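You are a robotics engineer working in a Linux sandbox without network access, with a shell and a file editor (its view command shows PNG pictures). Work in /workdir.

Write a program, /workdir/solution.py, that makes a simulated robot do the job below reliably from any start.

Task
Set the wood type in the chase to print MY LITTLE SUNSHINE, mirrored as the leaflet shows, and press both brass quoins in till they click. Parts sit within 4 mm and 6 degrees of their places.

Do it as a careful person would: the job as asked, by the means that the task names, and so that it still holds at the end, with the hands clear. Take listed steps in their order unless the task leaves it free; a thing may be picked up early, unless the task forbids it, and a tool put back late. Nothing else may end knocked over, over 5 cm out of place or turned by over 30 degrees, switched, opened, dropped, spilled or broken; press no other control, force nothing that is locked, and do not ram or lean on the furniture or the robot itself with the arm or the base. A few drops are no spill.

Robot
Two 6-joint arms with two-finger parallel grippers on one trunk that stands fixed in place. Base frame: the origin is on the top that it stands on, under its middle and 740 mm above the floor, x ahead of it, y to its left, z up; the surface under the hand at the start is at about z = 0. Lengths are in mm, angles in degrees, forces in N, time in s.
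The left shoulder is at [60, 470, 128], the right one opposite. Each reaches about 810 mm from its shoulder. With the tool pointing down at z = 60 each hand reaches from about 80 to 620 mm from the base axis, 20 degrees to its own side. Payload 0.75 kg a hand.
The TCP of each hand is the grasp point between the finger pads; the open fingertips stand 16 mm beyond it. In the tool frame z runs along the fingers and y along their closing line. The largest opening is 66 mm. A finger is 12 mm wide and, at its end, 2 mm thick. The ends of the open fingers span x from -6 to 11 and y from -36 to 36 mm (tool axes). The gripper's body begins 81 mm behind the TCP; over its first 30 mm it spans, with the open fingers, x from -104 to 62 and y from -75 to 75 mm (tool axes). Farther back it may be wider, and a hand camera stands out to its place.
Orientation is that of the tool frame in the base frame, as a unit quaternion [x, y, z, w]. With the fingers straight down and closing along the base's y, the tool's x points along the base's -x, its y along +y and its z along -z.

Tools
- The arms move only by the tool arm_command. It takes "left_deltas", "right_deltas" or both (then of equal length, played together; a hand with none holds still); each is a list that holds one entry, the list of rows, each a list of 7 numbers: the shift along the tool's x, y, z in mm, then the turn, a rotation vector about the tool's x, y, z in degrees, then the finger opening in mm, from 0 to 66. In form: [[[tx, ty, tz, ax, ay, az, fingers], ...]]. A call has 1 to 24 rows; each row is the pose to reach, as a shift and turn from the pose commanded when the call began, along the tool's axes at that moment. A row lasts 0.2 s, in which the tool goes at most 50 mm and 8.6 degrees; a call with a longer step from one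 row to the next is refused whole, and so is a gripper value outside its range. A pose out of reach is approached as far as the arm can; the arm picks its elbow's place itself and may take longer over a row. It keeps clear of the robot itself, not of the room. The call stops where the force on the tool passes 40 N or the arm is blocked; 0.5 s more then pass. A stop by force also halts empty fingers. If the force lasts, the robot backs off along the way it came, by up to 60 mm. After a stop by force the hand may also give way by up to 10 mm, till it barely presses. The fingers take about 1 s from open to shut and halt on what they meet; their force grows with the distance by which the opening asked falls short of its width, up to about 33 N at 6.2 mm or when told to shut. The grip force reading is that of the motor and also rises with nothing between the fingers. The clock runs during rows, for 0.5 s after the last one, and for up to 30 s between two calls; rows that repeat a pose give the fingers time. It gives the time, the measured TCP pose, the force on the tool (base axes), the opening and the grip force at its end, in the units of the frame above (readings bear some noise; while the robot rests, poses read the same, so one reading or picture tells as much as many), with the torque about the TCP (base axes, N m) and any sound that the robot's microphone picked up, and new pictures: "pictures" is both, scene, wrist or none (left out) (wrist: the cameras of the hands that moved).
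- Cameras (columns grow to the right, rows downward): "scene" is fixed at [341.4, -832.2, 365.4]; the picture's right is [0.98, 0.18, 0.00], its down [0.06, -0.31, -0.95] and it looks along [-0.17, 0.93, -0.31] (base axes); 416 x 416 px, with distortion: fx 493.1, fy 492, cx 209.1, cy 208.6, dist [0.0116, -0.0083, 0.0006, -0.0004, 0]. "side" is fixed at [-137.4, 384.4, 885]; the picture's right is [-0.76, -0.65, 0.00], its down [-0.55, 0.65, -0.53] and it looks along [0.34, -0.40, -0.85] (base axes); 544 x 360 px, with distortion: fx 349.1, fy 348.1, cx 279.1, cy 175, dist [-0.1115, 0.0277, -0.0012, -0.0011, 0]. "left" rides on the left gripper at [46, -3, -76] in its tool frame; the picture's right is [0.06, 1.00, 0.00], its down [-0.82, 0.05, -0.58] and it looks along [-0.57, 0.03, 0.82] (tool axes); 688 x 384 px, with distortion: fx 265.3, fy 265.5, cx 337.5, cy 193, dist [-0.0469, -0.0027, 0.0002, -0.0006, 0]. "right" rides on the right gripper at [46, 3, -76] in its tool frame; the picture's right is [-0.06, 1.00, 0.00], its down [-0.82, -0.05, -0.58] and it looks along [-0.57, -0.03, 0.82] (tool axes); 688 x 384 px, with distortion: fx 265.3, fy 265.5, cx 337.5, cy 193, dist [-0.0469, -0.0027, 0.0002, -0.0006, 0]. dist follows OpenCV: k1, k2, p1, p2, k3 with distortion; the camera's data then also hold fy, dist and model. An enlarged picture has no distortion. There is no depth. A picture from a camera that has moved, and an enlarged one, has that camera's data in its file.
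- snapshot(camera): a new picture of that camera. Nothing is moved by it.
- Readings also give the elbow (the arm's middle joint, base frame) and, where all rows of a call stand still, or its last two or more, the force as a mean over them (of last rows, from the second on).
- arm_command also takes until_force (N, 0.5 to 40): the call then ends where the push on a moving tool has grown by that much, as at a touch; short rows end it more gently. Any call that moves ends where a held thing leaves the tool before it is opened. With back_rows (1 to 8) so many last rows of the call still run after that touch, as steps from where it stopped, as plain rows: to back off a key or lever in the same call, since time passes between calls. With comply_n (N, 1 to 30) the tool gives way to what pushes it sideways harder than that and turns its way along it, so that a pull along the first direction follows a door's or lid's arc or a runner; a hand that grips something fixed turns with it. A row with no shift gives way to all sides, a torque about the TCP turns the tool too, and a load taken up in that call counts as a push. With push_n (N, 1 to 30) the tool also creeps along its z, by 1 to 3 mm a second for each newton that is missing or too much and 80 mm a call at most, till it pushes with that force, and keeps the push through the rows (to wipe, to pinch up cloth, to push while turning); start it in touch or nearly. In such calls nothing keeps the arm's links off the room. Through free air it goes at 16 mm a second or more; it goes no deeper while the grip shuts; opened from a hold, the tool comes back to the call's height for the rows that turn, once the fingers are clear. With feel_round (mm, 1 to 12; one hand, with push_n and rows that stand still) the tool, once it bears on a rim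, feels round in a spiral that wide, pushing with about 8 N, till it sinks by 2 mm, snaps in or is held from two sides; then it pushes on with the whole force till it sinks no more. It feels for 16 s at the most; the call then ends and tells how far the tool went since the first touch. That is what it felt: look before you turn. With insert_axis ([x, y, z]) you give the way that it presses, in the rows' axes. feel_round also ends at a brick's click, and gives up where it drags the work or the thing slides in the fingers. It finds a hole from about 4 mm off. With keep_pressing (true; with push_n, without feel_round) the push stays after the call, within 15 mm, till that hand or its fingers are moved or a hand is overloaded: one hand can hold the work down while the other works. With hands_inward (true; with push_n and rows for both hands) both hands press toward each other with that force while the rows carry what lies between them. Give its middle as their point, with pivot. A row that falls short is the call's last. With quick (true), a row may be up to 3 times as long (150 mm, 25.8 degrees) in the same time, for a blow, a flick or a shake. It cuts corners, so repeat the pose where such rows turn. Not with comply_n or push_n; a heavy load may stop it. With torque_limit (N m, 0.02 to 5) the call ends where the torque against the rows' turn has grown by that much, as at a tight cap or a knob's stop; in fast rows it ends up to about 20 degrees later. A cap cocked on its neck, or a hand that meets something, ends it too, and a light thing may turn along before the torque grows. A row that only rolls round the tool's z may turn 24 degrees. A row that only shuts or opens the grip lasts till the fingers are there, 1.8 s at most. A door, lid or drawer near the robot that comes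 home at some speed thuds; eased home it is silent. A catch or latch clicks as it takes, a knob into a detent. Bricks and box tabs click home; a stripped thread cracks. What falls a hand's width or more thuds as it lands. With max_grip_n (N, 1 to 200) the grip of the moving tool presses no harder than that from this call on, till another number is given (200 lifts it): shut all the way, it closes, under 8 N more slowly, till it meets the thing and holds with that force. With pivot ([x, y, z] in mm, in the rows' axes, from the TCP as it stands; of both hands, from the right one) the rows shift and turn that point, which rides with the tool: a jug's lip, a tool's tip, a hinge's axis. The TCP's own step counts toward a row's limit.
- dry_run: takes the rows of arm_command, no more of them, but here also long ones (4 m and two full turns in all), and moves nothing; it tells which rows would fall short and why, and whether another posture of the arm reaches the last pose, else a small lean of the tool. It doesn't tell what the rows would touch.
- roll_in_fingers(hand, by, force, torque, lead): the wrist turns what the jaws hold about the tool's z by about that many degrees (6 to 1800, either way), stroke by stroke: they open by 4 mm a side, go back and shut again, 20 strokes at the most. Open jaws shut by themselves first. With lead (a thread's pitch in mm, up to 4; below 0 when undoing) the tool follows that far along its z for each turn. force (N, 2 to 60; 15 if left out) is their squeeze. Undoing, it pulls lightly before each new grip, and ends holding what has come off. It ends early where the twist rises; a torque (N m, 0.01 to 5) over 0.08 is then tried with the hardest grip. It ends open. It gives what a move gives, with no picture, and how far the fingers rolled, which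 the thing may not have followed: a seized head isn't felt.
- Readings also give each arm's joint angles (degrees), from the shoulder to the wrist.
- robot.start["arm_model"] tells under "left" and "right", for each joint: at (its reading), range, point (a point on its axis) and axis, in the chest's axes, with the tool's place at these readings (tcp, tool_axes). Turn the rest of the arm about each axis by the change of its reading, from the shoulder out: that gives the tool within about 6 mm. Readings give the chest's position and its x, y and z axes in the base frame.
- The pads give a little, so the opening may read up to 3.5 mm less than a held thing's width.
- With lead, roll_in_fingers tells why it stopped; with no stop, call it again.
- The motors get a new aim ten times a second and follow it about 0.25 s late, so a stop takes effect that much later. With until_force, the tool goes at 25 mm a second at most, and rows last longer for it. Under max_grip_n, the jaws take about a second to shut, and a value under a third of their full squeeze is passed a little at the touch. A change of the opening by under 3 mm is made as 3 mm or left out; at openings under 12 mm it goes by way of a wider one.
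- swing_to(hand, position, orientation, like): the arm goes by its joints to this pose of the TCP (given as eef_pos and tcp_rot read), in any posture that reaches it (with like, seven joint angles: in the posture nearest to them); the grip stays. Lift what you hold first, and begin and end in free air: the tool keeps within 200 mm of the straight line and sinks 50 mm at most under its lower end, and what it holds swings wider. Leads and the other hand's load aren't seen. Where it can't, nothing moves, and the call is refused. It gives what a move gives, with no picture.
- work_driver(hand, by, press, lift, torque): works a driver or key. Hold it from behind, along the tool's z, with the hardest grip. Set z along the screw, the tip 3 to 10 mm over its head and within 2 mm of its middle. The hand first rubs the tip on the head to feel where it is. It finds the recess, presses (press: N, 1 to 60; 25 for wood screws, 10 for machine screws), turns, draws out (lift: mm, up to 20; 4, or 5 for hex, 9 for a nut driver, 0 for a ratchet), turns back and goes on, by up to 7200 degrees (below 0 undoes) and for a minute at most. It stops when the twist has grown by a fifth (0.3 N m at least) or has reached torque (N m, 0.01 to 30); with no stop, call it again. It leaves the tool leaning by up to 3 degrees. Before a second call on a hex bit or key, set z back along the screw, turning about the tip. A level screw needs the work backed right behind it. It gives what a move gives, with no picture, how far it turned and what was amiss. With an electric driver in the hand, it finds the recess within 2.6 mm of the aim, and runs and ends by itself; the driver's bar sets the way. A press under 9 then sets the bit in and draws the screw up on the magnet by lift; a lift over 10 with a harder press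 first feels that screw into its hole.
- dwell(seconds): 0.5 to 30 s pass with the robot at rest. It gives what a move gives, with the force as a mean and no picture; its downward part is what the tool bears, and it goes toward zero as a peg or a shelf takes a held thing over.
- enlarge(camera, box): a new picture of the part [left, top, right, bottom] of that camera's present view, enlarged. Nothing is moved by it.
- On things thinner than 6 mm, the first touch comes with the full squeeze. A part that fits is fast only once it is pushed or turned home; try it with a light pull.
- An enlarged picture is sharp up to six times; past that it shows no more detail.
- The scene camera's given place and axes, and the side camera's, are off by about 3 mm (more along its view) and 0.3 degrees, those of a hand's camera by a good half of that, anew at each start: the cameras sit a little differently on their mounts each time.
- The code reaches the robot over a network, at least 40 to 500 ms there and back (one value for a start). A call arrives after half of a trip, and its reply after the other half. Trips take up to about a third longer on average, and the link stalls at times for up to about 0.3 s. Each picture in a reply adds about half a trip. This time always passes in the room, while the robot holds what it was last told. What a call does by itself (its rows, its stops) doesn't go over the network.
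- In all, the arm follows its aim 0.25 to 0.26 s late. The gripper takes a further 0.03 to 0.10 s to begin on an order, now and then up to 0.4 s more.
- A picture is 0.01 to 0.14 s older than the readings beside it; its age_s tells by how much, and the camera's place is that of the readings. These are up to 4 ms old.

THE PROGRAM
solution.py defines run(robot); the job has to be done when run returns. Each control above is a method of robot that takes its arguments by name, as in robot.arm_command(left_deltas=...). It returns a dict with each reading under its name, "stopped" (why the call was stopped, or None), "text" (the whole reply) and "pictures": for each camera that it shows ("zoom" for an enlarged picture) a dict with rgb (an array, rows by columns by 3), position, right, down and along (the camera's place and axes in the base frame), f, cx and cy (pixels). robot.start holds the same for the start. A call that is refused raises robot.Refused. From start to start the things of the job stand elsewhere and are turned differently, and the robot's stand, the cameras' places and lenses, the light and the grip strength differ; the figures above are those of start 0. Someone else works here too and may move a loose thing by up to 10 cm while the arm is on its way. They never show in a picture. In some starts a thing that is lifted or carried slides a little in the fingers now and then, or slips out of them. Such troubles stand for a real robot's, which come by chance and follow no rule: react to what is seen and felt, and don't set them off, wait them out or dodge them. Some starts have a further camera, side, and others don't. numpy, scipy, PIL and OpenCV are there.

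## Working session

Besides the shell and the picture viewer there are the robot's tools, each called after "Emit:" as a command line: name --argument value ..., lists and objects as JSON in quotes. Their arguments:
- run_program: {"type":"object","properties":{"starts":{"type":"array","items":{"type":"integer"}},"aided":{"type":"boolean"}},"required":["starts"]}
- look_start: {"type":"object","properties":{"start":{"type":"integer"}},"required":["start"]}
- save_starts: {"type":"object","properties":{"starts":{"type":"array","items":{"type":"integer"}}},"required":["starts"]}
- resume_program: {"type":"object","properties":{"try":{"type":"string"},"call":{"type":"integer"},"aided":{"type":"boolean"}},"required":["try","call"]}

Start 0 reads:
t: 0.0
left_eef_pos: [345.5, 78.9, 217.7]
left_tcp_rot: [0.0, 1.0, 0.005, -0.004]
left_ft_force: [-0.3, 0.6, -0.1]
left_torque: [-0.02, 0.0, 0.02]
left_grip_width: 66.0
left_finger_force: 0.0
left_joint angles: [53.9, 27.4, 0.0, 52.8, 0.1, 100.5, 53.8]
left_elbow: [172.9, 315.9, 367.1]
right_eef_pos: [323.5, -144.3, 271.9]
right_tcp_rot: [-0.002, 1.0, -0.003, -0.003]
right_ft_force: [0.5, 1.0, 0.2]
right_torque: [0.06, 0.01, 0.01]
right_grip_width: 66.0
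right_finger_force: 0.0
right_joint angles: [50.9, 13.5, 0.0, 63.8, 0.2, 103.2, 50.8]
right_elbow: [140.9, -371.0, 406.0]
chest position: [-0.1, -0.0, 128.0]
chest axes: [[1.0, 0.0, 0.0], [0.0, 1.0, 0.0], [0.0, 0.0, 1.0]]
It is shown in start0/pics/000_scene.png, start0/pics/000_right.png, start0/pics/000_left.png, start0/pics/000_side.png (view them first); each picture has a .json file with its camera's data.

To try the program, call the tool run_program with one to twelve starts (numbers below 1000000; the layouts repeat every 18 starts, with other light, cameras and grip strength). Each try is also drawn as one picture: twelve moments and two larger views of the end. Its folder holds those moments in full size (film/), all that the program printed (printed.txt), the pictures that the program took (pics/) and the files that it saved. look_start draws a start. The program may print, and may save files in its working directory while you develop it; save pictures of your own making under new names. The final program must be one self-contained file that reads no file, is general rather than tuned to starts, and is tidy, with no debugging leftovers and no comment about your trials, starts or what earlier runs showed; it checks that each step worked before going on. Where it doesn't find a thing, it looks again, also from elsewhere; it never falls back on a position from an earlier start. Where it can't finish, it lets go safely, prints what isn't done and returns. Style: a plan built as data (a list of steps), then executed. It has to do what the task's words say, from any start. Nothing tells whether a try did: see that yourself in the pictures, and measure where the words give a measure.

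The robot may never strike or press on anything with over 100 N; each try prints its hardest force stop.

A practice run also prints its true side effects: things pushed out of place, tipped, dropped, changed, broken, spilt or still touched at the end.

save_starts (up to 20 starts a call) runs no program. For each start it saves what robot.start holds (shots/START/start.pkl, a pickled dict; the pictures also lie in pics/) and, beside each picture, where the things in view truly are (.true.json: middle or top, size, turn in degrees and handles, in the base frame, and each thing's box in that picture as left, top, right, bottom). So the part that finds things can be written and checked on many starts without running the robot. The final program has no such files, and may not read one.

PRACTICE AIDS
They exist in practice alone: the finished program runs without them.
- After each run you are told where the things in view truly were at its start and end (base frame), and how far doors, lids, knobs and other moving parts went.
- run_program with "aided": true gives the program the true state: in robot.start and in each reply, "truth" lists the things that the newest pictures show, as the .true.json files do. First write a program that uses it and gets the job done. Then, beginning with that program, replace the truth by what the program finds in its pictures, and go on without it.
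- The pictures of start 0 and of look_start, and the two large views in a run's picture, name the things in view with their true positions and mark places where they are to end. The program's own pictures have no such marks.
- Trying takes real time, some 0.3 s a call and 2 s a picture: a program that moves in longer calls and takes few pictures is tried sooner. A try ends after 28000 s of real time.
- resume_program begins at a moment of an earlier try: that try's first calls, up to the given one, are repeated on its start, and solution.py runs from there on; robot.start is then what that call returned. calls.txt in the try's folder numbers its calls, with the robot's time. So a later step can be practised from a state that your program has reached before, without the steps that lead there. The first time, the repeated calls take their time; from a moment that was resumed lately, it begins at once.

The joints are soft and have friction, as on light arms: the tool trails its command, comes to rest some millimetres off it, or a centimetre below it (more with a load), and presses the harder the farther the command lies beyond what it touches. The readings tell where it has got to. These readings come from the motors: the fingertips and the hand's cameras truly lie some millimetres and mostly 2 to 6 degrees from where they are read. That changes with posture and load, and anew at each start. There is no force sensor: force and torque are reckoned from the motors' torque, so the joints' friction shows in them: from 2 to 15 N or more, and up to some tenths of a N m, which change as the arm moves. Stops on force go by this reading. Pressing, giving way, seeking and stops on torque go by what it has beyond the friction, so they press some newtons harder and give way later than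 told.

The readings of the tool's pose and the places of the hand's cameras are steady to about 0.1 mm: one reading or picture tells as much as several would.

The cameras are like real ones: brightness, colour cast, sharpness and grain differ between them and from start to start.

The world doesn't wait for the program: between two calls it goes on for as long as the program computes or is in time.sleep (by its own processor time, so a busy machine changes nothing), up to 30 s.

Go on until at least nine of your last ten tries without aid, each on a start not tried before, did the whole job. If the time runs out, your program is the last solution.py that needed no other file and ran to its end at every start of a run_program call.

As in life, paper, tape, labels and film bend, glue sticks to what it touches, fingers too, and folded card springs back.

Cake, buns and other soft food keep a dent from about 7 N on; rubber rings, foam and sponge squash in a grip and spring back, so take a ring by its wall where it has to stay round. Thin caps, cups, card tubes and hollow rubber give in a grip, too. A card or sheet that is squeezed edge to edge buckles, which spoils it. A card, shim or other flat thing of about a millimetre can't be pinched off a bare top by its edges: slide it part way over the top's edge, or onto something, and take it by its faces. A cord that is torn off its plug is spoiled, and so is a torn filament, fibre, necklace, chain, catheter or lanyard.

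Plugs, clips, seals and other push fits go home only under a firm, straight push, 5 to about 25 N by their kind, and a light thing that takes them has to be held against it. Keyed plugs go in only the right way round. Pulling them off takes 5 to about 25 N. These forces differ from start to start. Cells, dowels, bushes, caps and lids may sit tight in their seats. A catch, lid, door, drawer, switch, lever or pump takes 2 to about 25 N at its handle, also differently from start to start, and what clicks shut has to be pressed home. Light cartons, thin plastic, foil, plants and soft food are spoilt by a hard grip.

```bash
cd /workdir; ls -laR . | head -50; cat start0/pics/*.json; nproc; free -g; python3 -c "import sys; print(sys.version)"; pip list 2>/dev/null
```

```text
.:
total 16
drwxr-xr-x  4 agent agent 4096 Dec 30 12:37 .
drwxr-xr-x 22 root  root  4096 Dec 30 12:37 ..
drwxr-xr-x  2 agent agent 4096 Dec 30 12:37 pics
drwxr-xr-x  3 agent agent 4096 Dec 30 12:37 start0

./pics:
total 8
drwxr-xr-x 2 agent agent 4096 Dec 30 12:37 .
drwxr-xr-x 4 agent agent 4096 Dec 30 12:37 ..

./start0:
total 12
drwxr-xr-x 3 agent agent 4096 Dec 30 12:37 .
drwxr-xr-x 4 agent agent 4096 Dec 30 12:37 ..
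drwxr-xr-x 2 agent agent 4096 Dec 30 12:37 pics

./start0/pics:
total 1380
drwxr-xr-x 2 agent agent   4096 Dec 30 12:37 .
drwxr-xr-x 3 agent agent   4096 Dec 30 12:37 ..
-rw-r--r-- 1 agent agent    273 Jan  1  1970 000_left.json
-rw-r--r-- 1 agent agent 392590 Jan  1  1970 000_left.png
-rw-r--r-- 1 agent agent    277 Jan  1  1970 000_right.json
-rw-r--r-- 1 agent agent 422528 Jan  1  1970 000_right.png
-rw-r--r-- 1 agent agent    272 Jan  1  1970 000_scene.json
-rw-r--r-- 1 agent agent 250517 Jan  1  1970 000_scene.png
-rw-r--r-- 1 agent agent    275 Jan  1  1970 000_side.json
-rw-r--r-- 1 agent agent 315314 Jan  1  1970 000_side.png
{"position": [299.7, 75.8, 293.9], "right": [-0.0589, 0.9982, 0.012], "down": [0.8211, 0.0417, 0.5692], "along": [0.5676, 0.0434, -0.8221], "f": 265.3, "cx": 337.5, "cy": 193.0, "fy": 265.5, "dist": [-0.0469, -0.0027, 0.0002, -0.0006, 0], "model": "radial", "age_s": 0.081}{"position": [277.7, -140.8, 348.0], "right": [0.057, 0.9984, -0.0053], "down": [0.8202, -0.0439, 0.5705], "along": [0.5693, -0.0369, -0.8213], "f": 265.3, "cx": 337.5, "cy": 193.0, "fy": 265.5, "dist": [-0.0469, -0.0027, 0.0002, -0.0006, 0], "model": "radial", "age_s": 0.066}{"position": [341.4, -832.2, 365.4], "right": [0.9845, 0.1757, 0.0], "down": [0.055, -0.3083, -0.9497], "along": [-0.1668, 0.9349, -0.3132], "f": 493.1, "cx": 209.1, "cy": 208.6, "fy": 492.0, "dist": [0.0116, -0.0083, 0.0006, -0.0004, 0], "model": "radial", "age_s": 0.08}{"position": [-137.4, 384.4, 885.0], "right": [-0.7621, -0.6474, 0.0], "down": [-0.5495, 0.647, -0.5286], "along": [0.3422, -0.4029, -0.8489], "f": 349.1, "cx": 279.1, "cy": 175.0, "fy": 348.1, "dist": [-0.1115, 0.0277, -0.0012, -0.0011, 0], "model": "radial", "age_s": 0.08}2
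               total        used        free      shared  buff/cache   available
Mem:               3           0           3           0           0           3
Swap:              0           0           0
3.13.15 (main, Aug  5 2026, 12:25:43) [GCC 15.3.0]
```

View /workdir/start0/pics/000_scene.png

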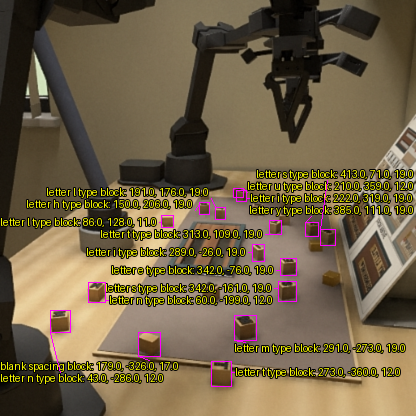

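View /workdir/start0/pics/000_right.png

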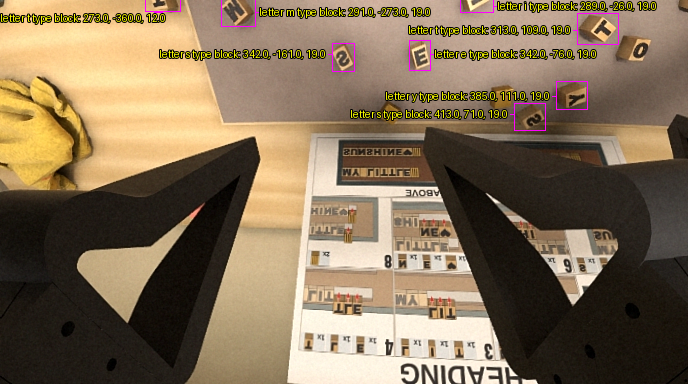

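View /workdir/start0/pics/000_left.png

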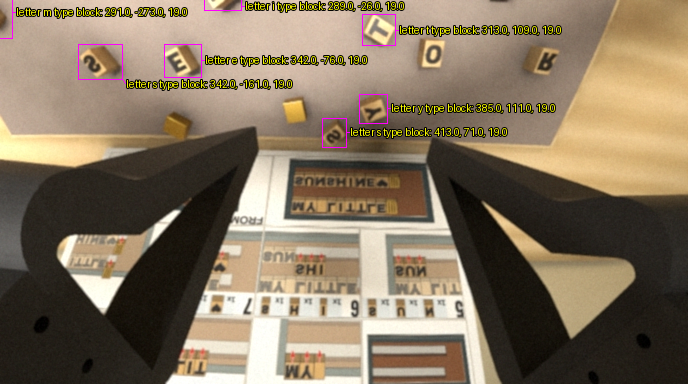

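View /workdir/start0/pics/000_side.png

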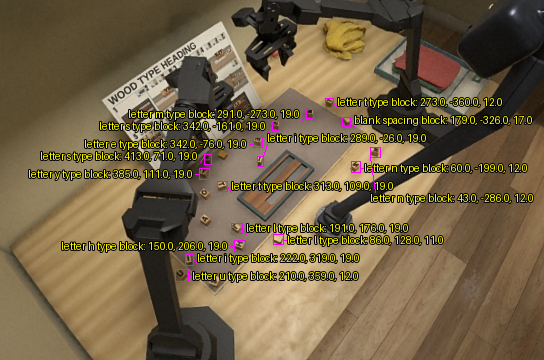

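Emit:
save_starts --starts '[0,1,2,3,4,5,6,7,8,9,10,11,12,13,14,15,16,17]'

```text
shots/0: start.pkl, pics/000_scene.true.json, pics/000_right.true.json, pics/000_left.true.json, pics/000_side.true.json
shots/1: start.pkl, pics/000_scene.true.json, pics/000_right.true.json, pics/000_left.true.json, pics/000_side.true.json
shots/2: start.pkl, pics/000_scene.true.json, pics/000_right.true.json, pics/000_left.true.json, pics/000_side.true.json
shots/3: start.pkl, pics/000_scene.true.json, pics/000_right.true.json, pics/000_left.true.json, pics/000_side.true.json
shots/4: start.pkl, pics/000_scene.true.json, pics/000_right.true.json, pics/000_left.true.json, pics/000_side.true.json
shots/5: start.pkl, pics/000_scene.true.json, pics/000_right.true.json, pics/000_left.true.json, pics/000_side.true.json
shots/6: start.pkl, pics/000_scene.true.json, pics/000_right.true.json, pics/000_left.true.json, pics/000_side.true.json
shots/7: start.pkl, pics/000_scene.true.json, pics/000_right.true.json, pics/000_left.true.json, pics/000_side.true.json
shots/8: start.pkl, pics/000_scene.true.json, pics/000_right.true.json, pics/000_left.true.json, pics/000_side.true.json
shots/9: start.pkl, pics/000_scene.true.json, pics/000_right.true.json, pics/000_left.true.json, pics/000_side.true.json
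shots/10: start.pkl, pics/000_scene.true.json, pics/000_right.true.json, pics/000_left.true.json, pics/000_side.true.json
shots/11: start.pkl, pics/000_scene.true.json, pics/000_right.true.json, pics/000_left.true.json, pics/000_side.true.json
shots/12: start.pkl, pics/000_scene.true.json, pics/000_right.true.json, pics/000_left.true.json, pics/000_side.true.json
shots/13: start.pkl, pics/000_scene.true.json, pics/000_right.true.json, pics/000_left.true.json, pics/000_side.true.json
shots/14: start.pkl, pics/000_scene.true.json, pics/000_right.true.json, pics/000_left.true.json, pics/000_side.true.json
shots/15: start.pkl, pics/000_scene.true.json, pics/000_right.true.json, pics/000_left.true.json, pics/000_side.true.json
shots/16: start.pkl, pics/000_scene.true.json, pics/000_right.true.json, pics/000_left.true.json, pics/000_side.true.json
shots/17: start.pkl, pics/000_scene.true.json, pics/000_right.true.json, pics/000_left.true.json, pics/000_side.true.json
```

Emit:
look_start --start 1

```text
t: 0.0
left_eef_pos: [343.4, 87.0, 218.2]
left_tcp_rot: [0.0, 1.0, 0.005, -0.004]
left_ft_force: [0.2, -0.8, 0.3]
left_torque: [0.0, -0.06, 0.0]
left_grip_width: 65.9
left_finger_force: 0.0
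left_joint angles: [53.5, 25.4, 0.0, 56.0, 0.0, 99.3, 53.4]
left_elbow: [168.9, 323.0, 372.9]
right_eef_pos: [285.7, -208.6, 282.8]
right_tcp_rot: [-0.002, 1.0, -0.003, -0.004]
right_ft_force: [0.2, 0.8, 0.8]
right_torque: [0.04, 0.01, 0.03]
right_grip_width: 65.9
right_finger_force: 0.0
right_joint angles: [49.1, -1.5, 0.0, 81.3, 0.2, 100.8, 48.9]
right_elbow: [93.8, -431.1, 429.1]
chest position: [-0.0, 0.1, 128.2]
chest axes: [[1.0, 0.0004, 0.0], [-0.0004, 1.0, 0.0], [0.0, 0.0, 1.0]]
pictures: runs/002_start1/pics/000_scene.png, runs/002_start1/pics/000_right.png, runs/002_start1/pics/000_left.png, runs/002_start1/pics/000_side.png
```

```bash
cd /workdir; ls shots/0 shots/0/pics; for c in scene side left right; do echo $c; cat shots/0/pics/000_$c.true.json; echo; done | head -c 14000; python3 -c "
import pickle
s=pickle.load(open('shots/0/start.pkl','rb'))
for k,v in s.items():
    if k=='pictures':
        for c,p in v.items(): print(c,{a:(b if a!='rgb' else b.shape) for a,b in p.items()})
    else: print(k,':',v)
"
```

```text
shots/0:
pics
start.pkl

shots/0/pics:
000_left.json
000_left.png
000_left.true.json
000_right.json
000_right.png
000_right.true.json
000_scene.json
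000_scene.png
000_scene.true.json
000_side.json
000_side.png
000_side.true.json
scene
{"time_s": 0.0, "things": [{"name": "letter m type block", "centre": [291.0, -273.0, 19.0], "size": [19.0, 22.0, 23.0], "yaw": -58.0, "tilt": 0, "foot_top_z": [7.0, 30.0], "box": [234, 315, 256, 340]}, {"name": "letter y type block", "centre": [385.0, 111.0, 19.0], "size": [18.0, 22.0, 23.0], "yaw": -156.0, "tilt": 0, "foot_top_z": [7.0, 30.0], "box": [305, 222, 318, 236]}, {"name": "blank spacing block", "centre": [179.0, -326.0, 17.0], "size": [14.0, 22.0, 20.0], "yaw": -111.0, "tilt": 0, "foot_top_z": [7.0, 27.0], "box": [138, 332, 160, 356]}, {"name": "letter l type block", "centre": [191.0, 176.0, 19.0], "size": [14.0, 22.0, 23.0], "yaw": 93.0, "tilt": 0, "foot_top_z": [7.0, 30.0], "box": [215, 207, 225, 219]}, {"name": "letter i type block", "centre": [222.0, 319.0, 19.0], "size": [12.0, 22.0, 23.0], "yaw": -123.0, "tilt": 0, "foot_top_z": [7.0, 30.0], "box": [236, 190, 246, 201]}, {"name": "letter t type block", "centre": [273.0, -360.0, 12.0], "size": [16.0, 22.0, 23.0], "yaw": -87.0, "tilt": 0, "foot_top_z": [0.0, 23.0], "box": [211, 361, 231, 386]}, {"name": "letter t type block", "centre": [313.0, 109.0, 19.0], "size": [16.0, 22.0, 23.0], "yaw": 155.0, "tilt": 0, "foot_top_z": [7.0, 30.0], "box": [269, 220, 281, 234]}, {"name": "letter l type block", "centre": [86.0, 128.0, 11.0], "size": [14.0, 22.0, 23.0], "yaw": 107.0, "tilt": 90, "foot_top_z": [0.0, 22.0], "box": [161, 215, 173, 227]}, {"name": "letter e type block", "centre": [342.0, -76.0, 19.0], "size": [15.0, 22.0, 23.0], "yaw": -68.0, "tilt": 0, "foot_top_z": [7.0, 30.0], "box": [280, 258, 296, 275]}, {"name": "letter s type block", "centre": [342.0, -161.0, 19.0], "size": [15.0, 22.0, 23.0], "yaw": 117.0, "tilt": 0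, "foot_top_z": [7.0, 30.0], "box": [278, 281, 296, 301]}, {"name": "letter u type block", "centre": [210.0, 359.0, 12.0], "size": [16.0, 22.0, 23.0], "yaw": -89.0, "tilt": 0, "foot_top_z": [0.0, 23.0], "box": [233, 188, 243, 197]}, {"name": "letter n type block", "centre": [60.0, -199.0, 12.0], "size": [17.0, 22.0, 23.0], "yaw": 176.0, "tilt": 0, "foot_top_z": [0.0, 23.0], "box": [88, 282, 105, 302]}, {"name": "letter s type block", "centre": [413.0, 71.0, 19.0], "size": [15.0, 22.0, 23.0], "yaw": -139.0, "tilt": 0, "foot_top_z": [7.0, 30.0], "box": [320, 229, 335, 245]}, {"name": "letter h type block", "centre": [150.0, 206.0, 19.0], "size": [17.0, 22.0, 23.0], "yaw": -71.0, "tilt": 0, "foot_top_z": [7.0, 30.0], "box": [199, 202, 209, 214]}, {"name": "letter i type block", "centre": [289.0, -26.0, 19.0], "size": [12.0, 22.0, 23.0], "yaw": 29.0, "tilt": 0, "foot_top_z": [7.0, 30.0], "box": [252, 244, 264, 261]}, {"name": "letter n type block", "centre": [43.0, -286.0, 12.0], "size": [17.0, 22.0, 23.0], "yaw": -69.0, "tilt": 0, "foot_top_z": [0.0, 23.0], "box": [50, 310, 70, 332]}]}
side
{"time_s": 0.0, "things": [{"name": "letter m type block", "centre": [291.0, -273.0, 19.0], "size": [19.0, 22.0, 23.0], "yaw": -58.0, "tilt": 0, "foot_top_z": [7.0, 30.0], "box": [306, 109, 313, 118]}, {"name": "letter y type block", "centre": [385.0, 111.0, 19.0], "size": [18.0, 22.0, 23.0], "yaw": -156.0, "tilt": 0, "foot_top_z": [7.0, 30.0], "box": [199, 168, 209, 179]}, {"name": "blank spacing block", "centre": [179.0, -326.0, 17.0], "size": [14.0, 22.0, 20.0], "yaw": -111.0, "tilt": 0, "foot_top_z": [7.0, 27.0], "box": [342, 117, 350, 126]}, {"name": "letter l type block", "centre": [191.0, 176.0, 19.0], "size": [14.0, 22.0, 23.0], "yaw": 93.0, "tilt": 0, "foot_top_z": [7.0, 30.0],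 "box": [231, 223, 242, 233]}, {"name": "letter i type block", "centre": [222.0, 319.0, 19.0], "size": [12.0, 22.0, 23.0], "yaw": -123.0, "tilt": 0, "foot_top_z": [7.0, 30.0], "box": [185, 254, 193, 265]}, {"name": "letter t type block", "centre": [273.0, -360.0, 12.0], "size": [16.0, 22.0, 23.0], "yaw": -87.0, "tilt": 0, "foot_top_z": [0.0, 23.0], "box": [325, 98, 333, 107]}, {"name": "letter t type block", "centre": [313.0, 109.0, 19.0], "size": [16.0, 22.0, 23.0], "yaw": 155.0, "tilt": 0, "foot_top_z": [7.0, 30.0], "box": [217, 181, 227, 191]}, {"name": "letter l type block", "centre": [86.0, 128.0, 11.0], "size": [14.0, 22.0, 23.0], "yaw": 107.0, "tilt": 90, "foot_top_z": [0.0, 22.0], "box": [273, 234, 283, 244]}, {"name": "letter e type block", "centre": [342.0, -76.0, 19.0], "size": [15.0, 22.0, 23.0], "yaw": -68.0, "tilt": 0, "foot_top_z": [7.0, 30.0], "box": [253, 137, 262, 147]}, {"name": "letter s type block", "centre": [342.0, -161.0, 19.0], "size": [15.0, 22.0, 23.0], "yaw": 117.0, "tilt": 0, "foot_top_z": [7.0, 30.0], "box": [272, 121, 279, 130]}, {"name": "letter u type block", "centre": [210.0, 359.0, 12.0], "size": [16.0, 22.0, 23.0], "yaw": -89.0, "tilt": 0, "foot_top_z": [0.0, 23.0], "box": [175, 269, 188, 281]}, {"name": "letter n type block", "centre": [60.0, -199.0, 12.0], "size": [17.0, 22.0, 23.0], "yaw": 176.0, "tilt": 0, "foot_top_z": [0.0, 23.0], "box": [351, 161, 360, 172]}, {"name": "letter s type block", "centre": [413.0, 71.0, 19.0], "size": [15.0, 22.0, 23.0], "yaw": -139.0, "tilt": 0, "foot_top_z": [7.0, 30.0], "box": [204, 154, 211, 164]}, {"name": "letter h type block", "centre": [150.0, 206.0, 19.0], "size": [17.0, 22.0, 23.0], "yaw": -71.0, "tilt": 0, "foot_top_z": [7.0, 30.0], "box": [234, 240, 245, 251]}, {"name": "letter i type block",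 "centre": [289.0, -26.0, 19.0], "size": [12.0, 22.0, 23.0], "yaw": 29.0, "tilt": 0, "foot_top_z": [7.0, 30.0], "box": [257, 156, 263, 166]}, {"name": "letter n type block", "centre": [43.0, -286.0, 12.0], "size": [17.0, 22.0, 23.0], "yaw": -69.0, "tilt": 0, "foot_top_z": [0.0, 23.0], "box": [370, 147, 380, 157]}]}
left
{"time_s": 0.0, "things": [{"name": "letter m type block", "centre": [291.0, -273.0, 19.0], "size": [19.0, 22.0, 23.0], "yaw": -58.0, "tilt": 0, "foot_top_z": [7.0, 30.0], "box": [-30, -8, 12, 38]}, {"name": "letter y type block", "centre": [385.0, 111.0, 19.0], "size": [18.0, 22.0, 23.0], "yaw": -156.0, "tilt": 0, "foot_top_z": [7.0, 30.0], "box": [359, 94, 387, 123]}, {"name": "blank spacing block", "centre": [179.0, -326.0, 17.0], "size": [14.0, 22.0, 20.0], "yaw": -111.0, "tilt": 0, "foot_top_z": [7.0, 27.0]}, {"name": "letter l type block", "centre": [191.0, 176.0, 19.0], "size": [14.0, 22.0, 23.0], "yaw": 93.0, "tilt": 0, "foot_top_z": [7.0, 30.0]}, {"name": "letter i type block", "centre": [222.0, 319.0, 19.0], "size": [12.0, 22.0, 23.0], "yaw": -123.0, "tilt": 0, "foot_top_z": [7.0, 30.0]}, {"name": "letter t type block", "centre": [273.0, -360.0, 12.0], "size": [16.0, 22.0, 23.0], "yaw": -87.0, "tilt": 0, "foot_top_z": [0.0, 23.0]}, {"name": "letter t type block", "centre": [313.0, 109.0, 19.0], "size": [16.0, 22.0, 23.0], "yaw": 155.0, "tilt": 0, "foot_top_z": [7.0, 30.0], "box": [362, 14, 395, 45]}, {"name": "letter l type block", "centre": [86.0, 128.0, 11.0], "size": [14.0, 22.0, 23.0], "yaw": 107.0, "tilt": 90, "foot_top_z": [0.0, 22.0]}, {"name": "letter e type block", "centre": [342.0, -76.0, 19.0], "size": [15.0, 22.0, 23.0], "yaw": -68.0, "tilt": 0, "foot_top_z": [7.0, 30.0], "box": [164, 44, 201, 77]}, {"name": "letter s type block", "centre":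 [342.0, -161.0, 19.0], "size": [15.0, 22.0, 23.0], "yaw": 117.0, "tilt": 0, "foot_top_z": [7.0, 30.0], "box": [78, 44, 122, 79]}, {"name": "letter u type block", "centre": [210.0, 359.0, 12.0], "size": [16.0, 22.0, 23.0], "yaw": -89.0, "tilt": 0, "foot_top_z": [0.0, 23.0]}, {"name": "letter n type block", "centre": [60.0, -199.0, 12.0], "size": [17.0, 22.0, 23.0], "yaw": 176.0, "tilt": 0, "foot_top_z": [0.0, 23.0]}, {"name": "letter s type block", "centre": [413.0, 71.0, 19.0], "size": [15.0, 22.0, 23.0], "yaw": -139.0, "tilt": 0, "foot_top_z": [7.0, 30.0], "box": [322, 118, 346, 147]}, {"name": "letter h type block", "centre": [150.0, 206.0, 19.0], "size": [17.0, 22.0, 23.0], "yaw": -71.0, "tilt": 0, "foot_top_z": [7.0, 30.0]}, {"name": "letter i type block", "centre": [289.0, -26.0, 19.0], "size": [12.0, 22.0, 23.0], "yaw": 29.0, "tilt": 0, "foot_top_z": [7.0, 30.0], "box": [204, -22, 241, 10]}, {"name": "letter n type block", "centre": [43.0, -286.0, 12.0], "size": [17.0, 22.0, 23.0], "yaw": -69.0, "tilt": 0, "foot_top_z": [0.0, 23.0]}]}
right
{"time_s": 0.0, "things": [{"name": "letter m type block", "centre": [291.0, -273.0, 19.0], "size": [19.0, 22.0, 23.0], "yaw": -58.0, "tilt": 0, "foot_top_z": [7.0, 30.0], "box": [221, -6, 255, 26]}, {"name": "letter y type block", "centre": [385.0, 111.0, 19.0], "size": [18.0, 22.0, 23.0], "yaw": -156.0, "tilt": 0, "foot_top_z": [7.0, 30.0], "box": [556, 81, 587, 109]}, {"name": "blank spacing block", "centre": [179.0, -326.0, 17.0], "size": [14.0, 22.0, 20.0], "yaw": -111.0, "tilt": 0, "foot_top_z": [7.0, 27.0]}, {"name": "letter l type block", "centre": [191.0, 176.0, 19.0], "size": [14.0, 22.0, 23.0], "yaw": 93.0, "tilt": 0, "foot_top_z": [7.0, 30.0]}, {"name": "letter i type block", "centre": [222.0, 319.0, 19.0], "size":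 [12.0, 22.0, 23.0], "yaw": -123.0, "tilt": 0, "foot_top_z": [7.0, 30.0]}, {"name": "letter t type block", "centre": [273.0, -360.0, 12.0], "size": [16.0, 22.0, 23.0], "yaw": -87.0, "tilt": 0, "foot_top_z": [0.0, 23.0], "box": [145, -16, 180, 11]}, {"name": "letter t type block", "centre": [313.0, 109.0, 19.0], "size": [16.0, 22.0, 23.0], "yaw": 155.0, "tilt": 0, "foot_top_z": [7.0, 30.0], "box": [577, 13, 618, 44]}, {"name": "letter l type block", "centre": [86.0, 128.0, 11.0], "size": [14.0, 22.0, 23.0], "yaw": 107.0, "tilt": 90, "foot_top_z": [0.0, 22.0]}, {"name": "letter e type block", "centre": [342.0, -76.0, 19.0], "size": [15.0, 22.0, 23.0], "yaw": -68.0, "tilt": 0, "foot_top_z": [7.0, 30.0], "box": [409, 40, 430, 70]}, {"name": "letter s type block", "centre": [342.0, -161.0, 19.0], "size": [15.0, 22.0, 23.0], "yaw": 117.0, "tilt": 0, "foot_top_z": [7.0, 30.0], "box": [332, 43, 354, 71]}, {"name": "letter u type block", "centre": [210.0, 359.0, 12.0], "size": [16.0, 22.0, 23.0], "yaw": -89.0, "tilt": 0, "foot_top_z": [0.0, 23.0]}, {"name": "letter n type block", "centre": [60.0, -199.0, 12.0], "size": [17.0, 22.0, 23.0], "yaw": 176.0, "tilt": 0, "foot_top_z": [0.0, 23.0]}, {"name": "letter s type block", "centre": [413.0, 71.0, 19.0], "size": [15.0, 22.0, 23.0], "yaw": -139.0, "tilt": 0, "foot_top_z": [7.0, 30.0], "box": [514, 103, 545, 130]}, {"name": "letter h type block", "centre": [150.0, 206.0, 19.0], "size": [17.0, 22.0, 23.0], "yaw": -71.0, "tilt": 0, "foot_top_z": [7.0, 30.0]}, {"name": "letter i type block", "centre": [289.0, -26.0, 19.0], "size": [12.0, 22.0, 23.0], "yaw": 29.0, "tilt": 0, "foot_top_z": [7.0, 30.0], "box": [460, -15, 493, 12]}, {"name": "letter n type block", "centre": [43.0, -286.0, 12.0], "size": [17.0, 22.0, 23.0], "yaw": -69.0, "tilt":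 0, "foot_top_z": [0.0, 23.0]}]}
stopped : None
text : t: 0.0
left_eef_pos: [345.5, 78.9, 217.7]
left_tcp_rot: [0.0, 1.0, 0.005, -0.004]
left_ft_force: [-0.3, 0.6, -0.1]
left_torque: [-0.02, 0.0, 0.02]
left_grip_width: 66.0
left_finger_force: 0.0
left_joint angles: [53.9, 27.4, 0.0, 52.8, 0.1, 100.5, 53.8]
left_elbow: [172.9, 315.9, 367.1]
right_eef_pos: [323.5, -144.3, 271.9]
right_tcp_rot: [-0.002, 1.0, -0.003, -0.003]
right_ft_force: [0.5, 1.0, 0.2]
right_torque: [0.06, 0.01, 0.01]
right_grip_width: 66.0
right_finger_force: 0.0
right_joint angles: [50.9, 13.5, 0.0, 63.8, 0.2, 103.2, 50.8]
right_elbow: [140.9, -371.0, 406.0]
chest position: [-0.1, -0.0, 128.0]
chest axes: [[1.0, 0.0, 0.0], [0.0, 1.0, 0.0], [0.0, 0.0, 1.0]]
t : 0.0
left_eef_pos : [345.5, 78.9, 217.7]
left_tcp_rot : [0.0, 1.0, 0.005, -0.004]
left_ft_force : [-0.3, 0.6, -0.1]
left_torque : [-0.02, 0.0, 0.02]
left_grip_width : 66.0
left_finger_force : 0.0
left_joint angles : [53.9, 27.4, 0.0, 52.8, 0.1, 100.5, 53.8]
left_elbow : [172.9, 315.9, 367.1]
right_eef_pos : [323.5, -144.3, 271.9]
right_tcp_rot : [-0.002, 1.0, -0.003, -0.003]
right_ft_force : [0.5, 1.0, 0.2]
right_torque : [0.06, 0.01, 0.01]
right_grip_width : 66.0
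right_finger_force : 0.0
right_joint angles : [50.9, 13.5, 0.0, 63.8, 0.2, 103.2, 50.8]
right_elbow : [140.9, -371.0, 406.0]
chest position : [-0.1, -0.0, 128.0]
chest axes : [[1.0, 0.0, 0.0], [0.0, 1.0, 0.0], [0.0, 0.0, 1.0]]
scene {'position': array([ 341.4, -832.2,  365.4]), 'right': array([0.9845, 0.1757, 0.    ]), 'down': array([ 0.055 , -0.3083, -0.9497]), 'along': array([-0.1668,  0.9349, -0.3132]), 'f': 493.1, 'cx': 209.1, 'cy': 208.6, 'fy': 492.0, 'dist': array([ 0.0116, -0.0083,  0.0006, -0.0004,  0.    ]), 'model': 'radial', 'age_s': 0.08, 'rgb': (416, 416, 3)}
right {'position': array([ 277.7, -140.8,  348. ]), 'right': array([ 0.057 ,  0.9984, -0.0053]), 'down': array([ 0.8202, -0.0439,  0.5705]), 'along': array([ 0.5693, -0.0369, -0.8213]), 'f': 265.3, 'cx': 337.5, 'cy': 193.0, 'fy': 265.5, 'dist': array([-0.0469, -0.0027,  0.0002, -0.0006,  0.    ]), 'model': 'radial', 'age_s': 0.066, 'rgb': (384, 688, 3)}
left {'position': array([299.7,  75.8, 293.9]), 'right': array([-0.0589,  0.9982,  0.012 ]), 'down': array([0.8211, 0.0417, 0.5692]), 'along': array([ 0.5676,  0.0434, -0.8221]), 'f': 265.3, 'cx': 337.5, 'cy': 193.0, 'fy': 265.5, 'dist': array([-0.0469, -0.0027,  0.0002, -0.0006,  0.    ]), 'model': 'radial', 'age_s': 0.081, 'rgb': (384, 688, 3)}
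side {'position': array([-137.4,  384.4,  885. ]), 'right': array([-0.7621, -0.6474,  0.    ]), 'down': array([-0.5495,  0.647 , -0.5286]), 'along': array([ 0.3422, -0.4029, -0.8489]), 'f': 349.1, 'cx': 279.1, 'cy': 175.0, 'fy': 348.1, 'dist': array([-0.1115,  0.0277, -0.0012, -0.0011,  0.    ]), 'model': 'radial', 'age_s': 0.08, 'rgb': (360, 544, 3)}
arm_model : {'left': {'at': [53.87, 27.44, 0.0, 52.85, 0.06, 100.54, 53.78], 'range': [[-175.0, 175.0], [-104.0, 70.0], [0.0, 0.0], [2.0, 178.0], [-175.0, 175.0], [-105.0, 126.0], [-175.0, 175.0]], 'point': [[60.0, 470.0, -48.0], [60.0, 470.0, 0.0], [60.0, 470.0, 0.0], [172.7, 315.7, 238.8], [288.9, 156.4, 272.6], [347.0, 76.8, 289.4], [346.1, 78.0, 184.7]], 'axis': [[0.0, 0.0, -1.0], [0.8077, 0.5896, 0.0], [0.0, 0.0, 0.0], [0.8077, 0.5896, 0.0], [-0.5812, 0.7961, -0.1687], [0.8078, 0.5895, -0.001], [0.0093, -0.0111, 0.9999]], 'slides': [False, False, False, False, False, False, False], 'tcp': [345.3, 79.1, 89.7], 'tool_axes': [[-1.0, 0.0008, 0.0085], [0.0009, 0.9999, 0.0111], [-0.0085, 0.0111, -0.9999]]}, 'right': {'at': [50.95, 13.5, 0.0, 63.79, 0.17, 103.2, 50.77], 'range': [[-175.0, 175.0], [-104.0, 70.0], [0.0, 0.0], [2.0, 178.0], [-175.0, 175.0], [-105.0, 126.0], [-175.0, 175.0]], 'point': [[60.0, -470.0, -48.0], [60.0, -470.0, 0.0], [60.0, -470.0, 0.0], [140.6, -370.6, 277.8], [263.5, -219.1, 321.8], [325.0, -143.4, 343.8], [324.2, -143.9, 239.1]], 'axis': [[0.0, 0.0, 1.0], [-0.7766, 0.63, 0.0], [0.0, 0.0, 0.0], [-0.7766, 0.63, 0.0], [0.6146, 0.7576, 0.2199], [-0.777, 0.6295, 0.0029], [-0.0077, -0.0049, -1.0]], 'slides': [False, False, False, False, False, False, False], 'tcp': [323.5, -144.3, 144.1], 'tool_axes': [[-1.0, -0.0029, 0.0069], [-0.0029, 1.0, -0.0049], [-0.0069, -0.0049, -1.0]]}}
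```

View /workdir/runs/002_start1/pics/000_side.png

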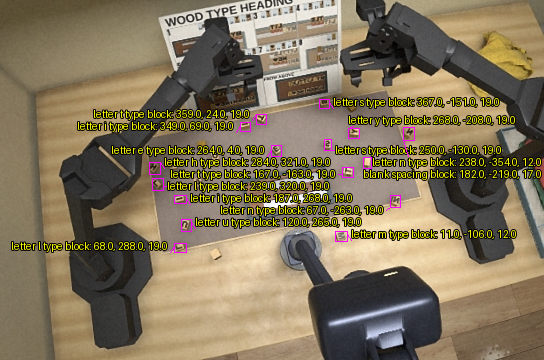

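```bash
cd /workdir; mkdir -p dev; cat > dev/mont.py <<'E'
import pickle, numpy as np, cv2, json
for cam in ['side','scene']:
    for k in range(3):
        ims=[]
        for s in range(6*k,6*k+6):
            st=pickle.load(open(f'shots/{s}/start.pkl','rb'))
            im=st['pictures'][cam]['rgb'][:,:,::-1].copy()
            p=st['pictures'][cam]
            print(s,cam,im.shape,p['position'],p['along'],p['f'])
            cv2.putText(im,str(s),(5,20),0,0.7,(0,255,0),2)
            ims.append(im)
        H=max(i.shape[0] for i in ims);W=max(i.shape[1] for i in ims)
        ims=[cv2.copyMakeBorder(i,0,H-i.shape[0],0,W-i.shape[1],0) for i in ims]
        cv2.imwrite(f'dev/m_{cam}{k}.png',np.vstack([np.hstack(ims[:3]),np.hstack(ims[3:])]))
E
python3 dev/mont.py
```

```text
0 side (360, 544, 3) [-137.4  384.4  885. ] [ 0.3422 -0.4029 -0.8489] 349.1
1 side (360, 544, 3) [ -87.6   72.3 1049.3] [ 0.2671 -0.0582 -0.9619] 418.3
2 side (360, 544, 3) [ -45.5 -287.6 1006.9] [ 0.3365  0.2213 -0.9153] 331.2
3 side (360, 544, 3) [-199.4  404.9  944.8] [ 0.3755 -0.4199 -0.8262] 441.1
4 side (360, 544, 3) [   7.6 -126.5 1009.9] [ 0.2364  0.1553 -0.9592] 374.2
5 side (360, 544, 3) [  -4.8 -169.2  988.9] [ 0.1905  0.171  -0.9667] 389.8
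6 side (360, 544, 3) [-145.5 -350.6  905.2] [ 0.3108  0.3896 -0.867 ] 323.5
7 side (360, 544, 3) [ -44.7   20.1 1033.4] [ 0.3034 -0.0068 -0.9528] 443.1
8 side (360, 544, 3) [-147.2  -39.3 1359.3] [ 0.3071  0.0194 -0.9515] 446.5
9 side (360, 544, 3) [ -45.1 -208.  1021.5] [ 0.2314  0.2462 -0.9412] 390.2
10 side (360, 544, 3) [-79.9 -56.7 991.7] [ 0.3558  0.0252 -0.9342] 431.2
11 side (360, 544, 3) [  93.  -181.1 1017.8] [ 0.1125  0.1861 -0.9761] 383.4
12 side (360, 544, 3) [-161.2 -595.1  692.7] [ 0.4379  0.6364 -0.635 ] 388.7
13 side (360, 544, 3) [ -68.  -221.   981.1] [ 0.2956  0.1906 -0.9361] 354.9
14 side (360, 544, 3) [ 273.3  272.2 1377.7] [-0.0343 -0.2336 -0.9717] 421.2
15 side (360, 544, 3) [  72.8 -136.3 1035.1] [ 0.1766  0.1386 -0.9745] 388.0
16 side (360, 544, 3) [  25.4  -45.3 1072.8] [ 0.1921  0.0179 -0.9812] 395.1
17 side (360, 544, 3) [ -87.9  150.4 1117.7] [ 0.3057 -0.1257 -0.9438] 381.8
0 scene (416, 416, 3) [ 341.4 -832.2  365.4] [-0.1668  0.9349 -0.3132] 493.1
1 scene (416, 416, 3) [-464.2 -688.6  373.5] [ 0.6248  0.7396 -0.2504] 478.3
2 scene (416, 416, 3) [  573.  -1200.2   419.6] [-0.2225  0.9445 -0.2418] 555.9
3 scene (416, 416, 3) [-461.9 -630.8  553. ] [ 0.6993  0.5745 -0.4253] 555.9
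4 scene (416, 416, 3) [ 146.9 -888.4  388.5] [ 0.1746  0.933  -0.3147] 467.9
5 scene (416, 416, 3) [-313.9 -563.6  507.5] [ 0.6741  0.5942 -0.4387] 468.0
6 scene (416, 416, 3) [ 356.1 -853.1  343.3] [-0.1149  0.9547 -0.2746] 505.8
7 scene (416, 416, 3) [ 257.4 -881.   342.3] [ 0.0071  0.9635 -0.2676] 528.0
8 scene (416, 416, 3) [-253.  -633.3  527.9] [ 0.5592  0.6938 -0.4537] 541.1
9 scene (416, 416, 3) [ 278.7 -848.8  518.5] [-0.055   0.873  -0.4846] 472.6
10 scene (416, 416, 3) [ 319.5 -829.6  416.7] [-0.1011  0.9218 -0.3742] 454.6
11 scene (416, 416, 3) [ 350.5 -837.1  310.5] [-0.1322  0.9619 -0.2391] 465.0
12 scene (416, 416, 3) [ 440.4 -814.1  330.5] [-0.2987  0.9218 -0.2472] 401.9
13 scene (416, 416, 3) [ 103.3 -805.9  514.4] [ 0.1532  0.8335 -0.5309] 542.0
14 scene (416, 416, 3) [-414.2 -626.4  388.9] [ 0.733   0.6159 -0.2887] 531.7
15 scene (416, 416, 3) [  -75.8 -1114.7   550.2] [ 0.2583  0.8916 -0.3719] 555.9
16 scene (416, 416, 3) [ 189.  -885.4  411.2] [ 0.0702  0.9325 -0.3542] 496.7
17 scene (416, 416, 3) [-420.3 -619.2 1190.3] [ 0.4381  0.4629 -0.7706] 555.9
```

View /workdir/dev/m_side0.png

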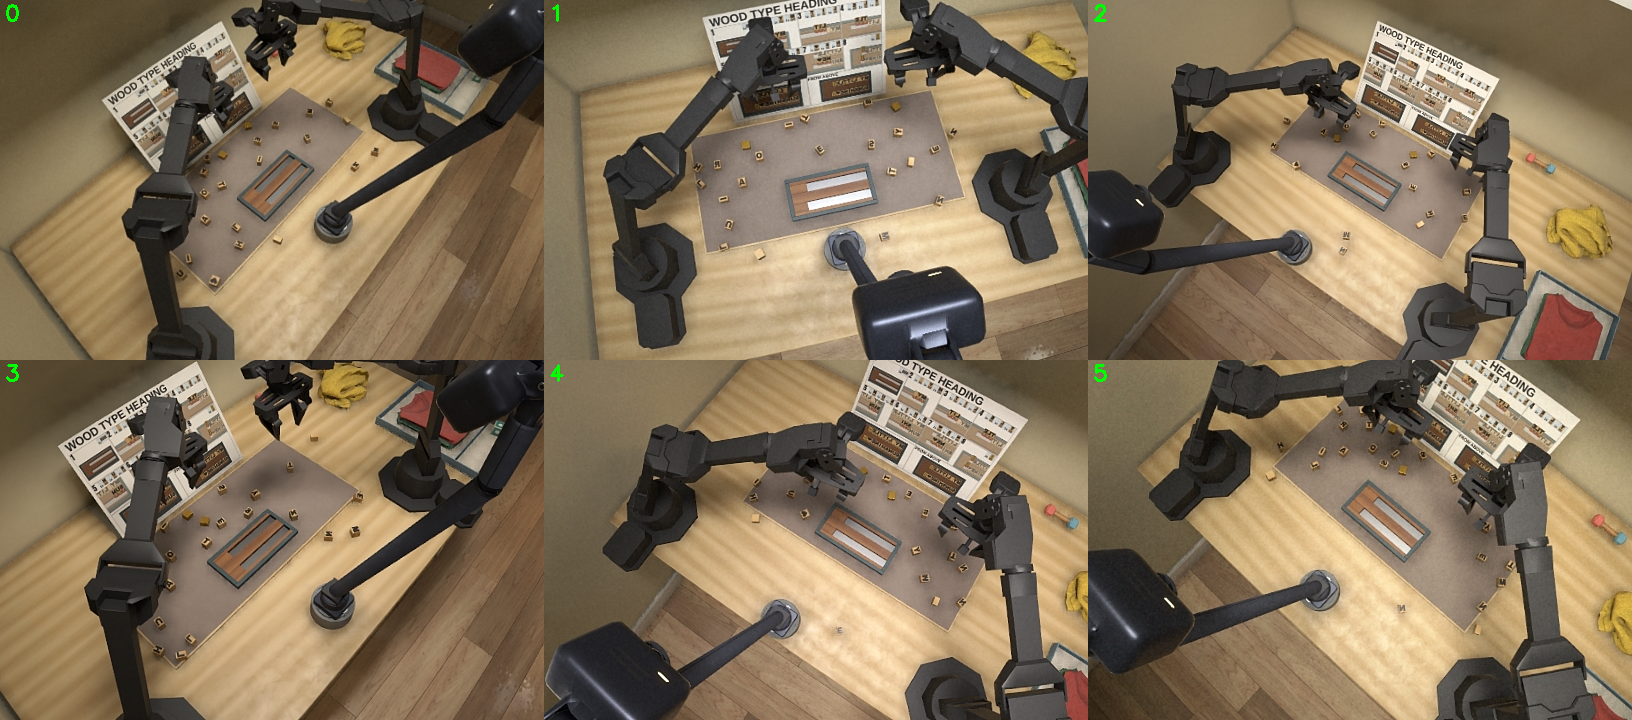

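View /workdir/dev/m_side1.png

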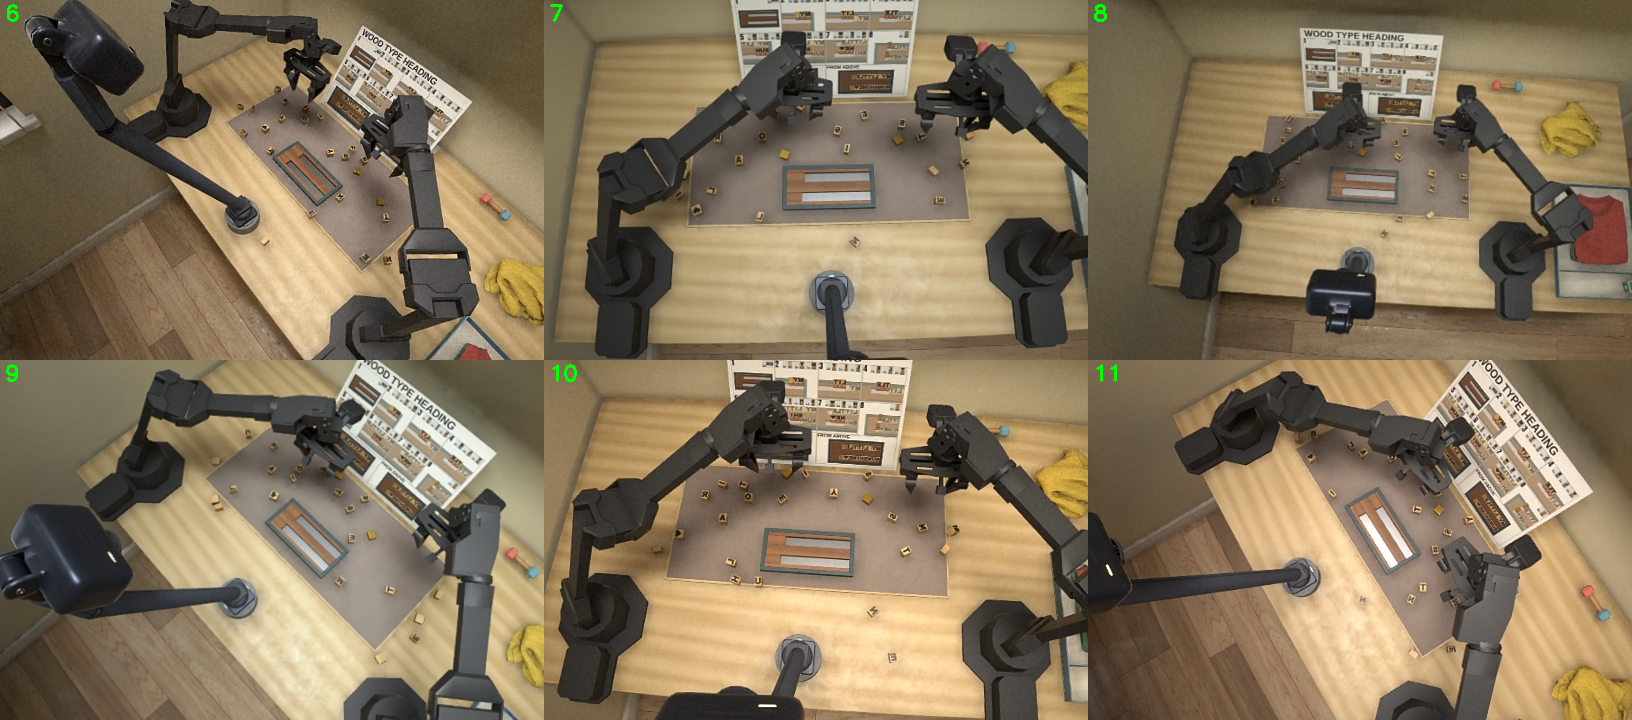

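```bash
cd /workdir; cat > dev/tr.py <<'E'
import json,glob
import numpy as np
names=set()
for s in range(18):
    T={}
    for c in ['scene','side','left','right']:
        d=json.load(open(f'shots/{s}/pics/000_{c}.true.json'))
        for t in d['things']:
            T[(t['name'],tuple(t['centre']))]=t
            names.add((t['name'],tuple(t['size'])))
        if set(d)-{'things','time_s'}: print(d.keys())
    P=np.array([t['centre'] for t in T.values()])
    D=np.linalg.norm(P[:,None,:2]-P[None,:,:2],axis=2)+np.eye(len(P))*999
    print(s,len(T),'minsep %.0f'%D.min(),'xr',P[:,0].min(),P[:,0].max(),'yr',P[:,1].min(),P[:,1].max(),'tilted:',[(t['name'].split()[1],t['centre'],t['yaw'],t['tilt'],t['foot_top_z']) for t in T.values() if t['tilt']])
for n in sorted(names): print(n)
E
python3 dev/tr.py
```

```text
0 16 minsep 42 xr 43.0 413.0 yr -360.0 359.0 tilted: [('l', [86.0, 128.0, 11.0], 107.0, 90, [0.0, 22.0])]
1 16 minsep 45 xr 11.0 367.0 yr -354.0 321.0 tilted: []
2 16 minsep 47 xr 74.0 524.0 yr -349.0 309.0 tilted: []
3 16 minsep 40 xr 88.0 460.0 yr -412.0 338.0 tilted: []
4 16 minsep 42 xr 190.0 495.0 yr -377.0 281.0 tilted: [('l', [190.0, 224.0, 7.0], 37.0, 90, [0.0, 14.0])]
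5 16 minsep 43 xr 104.0 460.0 yr -357.0 360.0 tilted: [('u', [138.0, 320.0, 8.0], -19.0, 90, [0.0, 16.0])]
6 16 minsep 41 xr 7.0 430.0 yr -360.0 359.0 tilted: []
7 16 minsep 52 xr 118.0 462.0 yr -358.0 359.0 tilted: [('m', [382.0, -358.0, 10.0], -62.0, 90, [0.0, 19.0]), ('u', [290.0, 356.0, 8.0], -4.0, 90, [0.0, 16.0])]
8 16 minsep 40 xr 100.0 469.0 yr -320.0 361.0 tilted: [('l', [324.0, 361.0, 11.0], -160.0, 90, [0.0, 22.0])]
9 16 minsep 27 xr 133.0 449.0 yr -364.0 360.0 tilted: [('i', [225.0, 357.0, 6.0], 44.0, 90, [0.0, 12.0]), ('l', [133.0, 234.0, 11.0], -116.0, 90, [0.0, 22.0]), ('n', [159.0, -359.0, 9.0], -66.0, 90, [0.0, 17.0]), ('h', [140.0, 260.0, 9.0], -147.0, 90, [0.0, 17.0]), ('n', [307.0, -364.0, 9.0], -67.0, 90, [0.0, 17.0])]
10 16 minsep 44 xr 118.0 464.0 yr -352.0 368.0 tilted: [('m', [330.0, -352.0, 15.0], -153.0, 30, [0.0, 31.0]), ('l', [231.0, 368.0, 11.0], 13.0, 90, [0.0, 22.0])]
11 16 minsep 44 xr 108.0 464.0 yr -316.0 361.0 tilted: [('l', [183.0, 361.0, 11.0], -19.0, 90, [0.0, 22.0])]
12 16 minsep 43 xr 69.0 444.0 yr -329.0 305.0 tilted: [('m', [136.0, -158.0, 10.0], 157.0, 90, [0.0, 19.0]), ('l', [133.0, 258.0, 7.0], 7.0, 90, [0.0, 14.0]), ('u', [133.0, 167.0, 8.0], -61.0, 90, [0.0, 16.0])]
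13 16 minsep 34 xr 40.0 369.0 yr -365.0 310.0 tilted: [('l', [40.0, 117.0, 7.0], 144.0, 90, [0.0, 14.0]), ('n', [162.0, -365.0, 11.0], -152.0, 90, [0.0, 22.0]), ('n', [48.0, -122.0, 15.0], -121.0, 22, [0.0, 31.0])]
14 16 minsep 61 xr 92.0 440.0 yr -360.0 359.0 tilted: [('n', [279.0, -360.0, 11.0], 21.0, 90, [0.0, 22.0])]
15 16 minsep 42 xr 148.0 448.0 yr -335.0 362.0 tilted: [('u', [184.0, 362.0, 11.0], 152.0, 90, [0.0, 22.0]), ('h', [148.0, 239.0, 15.0], 79.0, 24, [0.0, 30.0])]
16 16 minsep 51 xr 108.0 466.0 yr -388.0 367.0 tilted: [('l', [327.0, 367.0, 7.0], -126.0, 90, [0.0, 14.0]), ('n', [143.0, -193.0, 9.0], 140.0, 90, [0.0, 17.0])]
17 16 minsep 41 xr -34.0 417.0 yr -321.0 357.0 tilted: [('m', [84.0, -321.0, 10.0], -80.0, 90, [0.0, 19.0]), ('l', [327.0, 357.0, 7.0], -131.0, 90, [0.0, 14.0]), ('n', [98.0, -176.0, 15.0], -48.0, 19, [0.0, 31.0])]
('blank spacing block', (14.0, 22.0, 20.0))
('letter e type block', (15.0, 22.0, 23.0))
('letter h type block', (17.0, 22.0, 23.0))
('letter i type block', (12.0, 22.0, 23.0))
('letter l type block', (14.0, 22.0, 23.0))
('letter m type block', (19.0, 22.0, 23.0))
('letter n type block', (17.0, 22.0, 23.0))
('letter s type block', (15.0, 22.0, 23.0))
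('letter t type block', (16.0, 22.0, 23.0))
('letter u type block', (16.0, 22.0, 23.0))
('letter y type block', (18.0, 22.0, 23.0))
```

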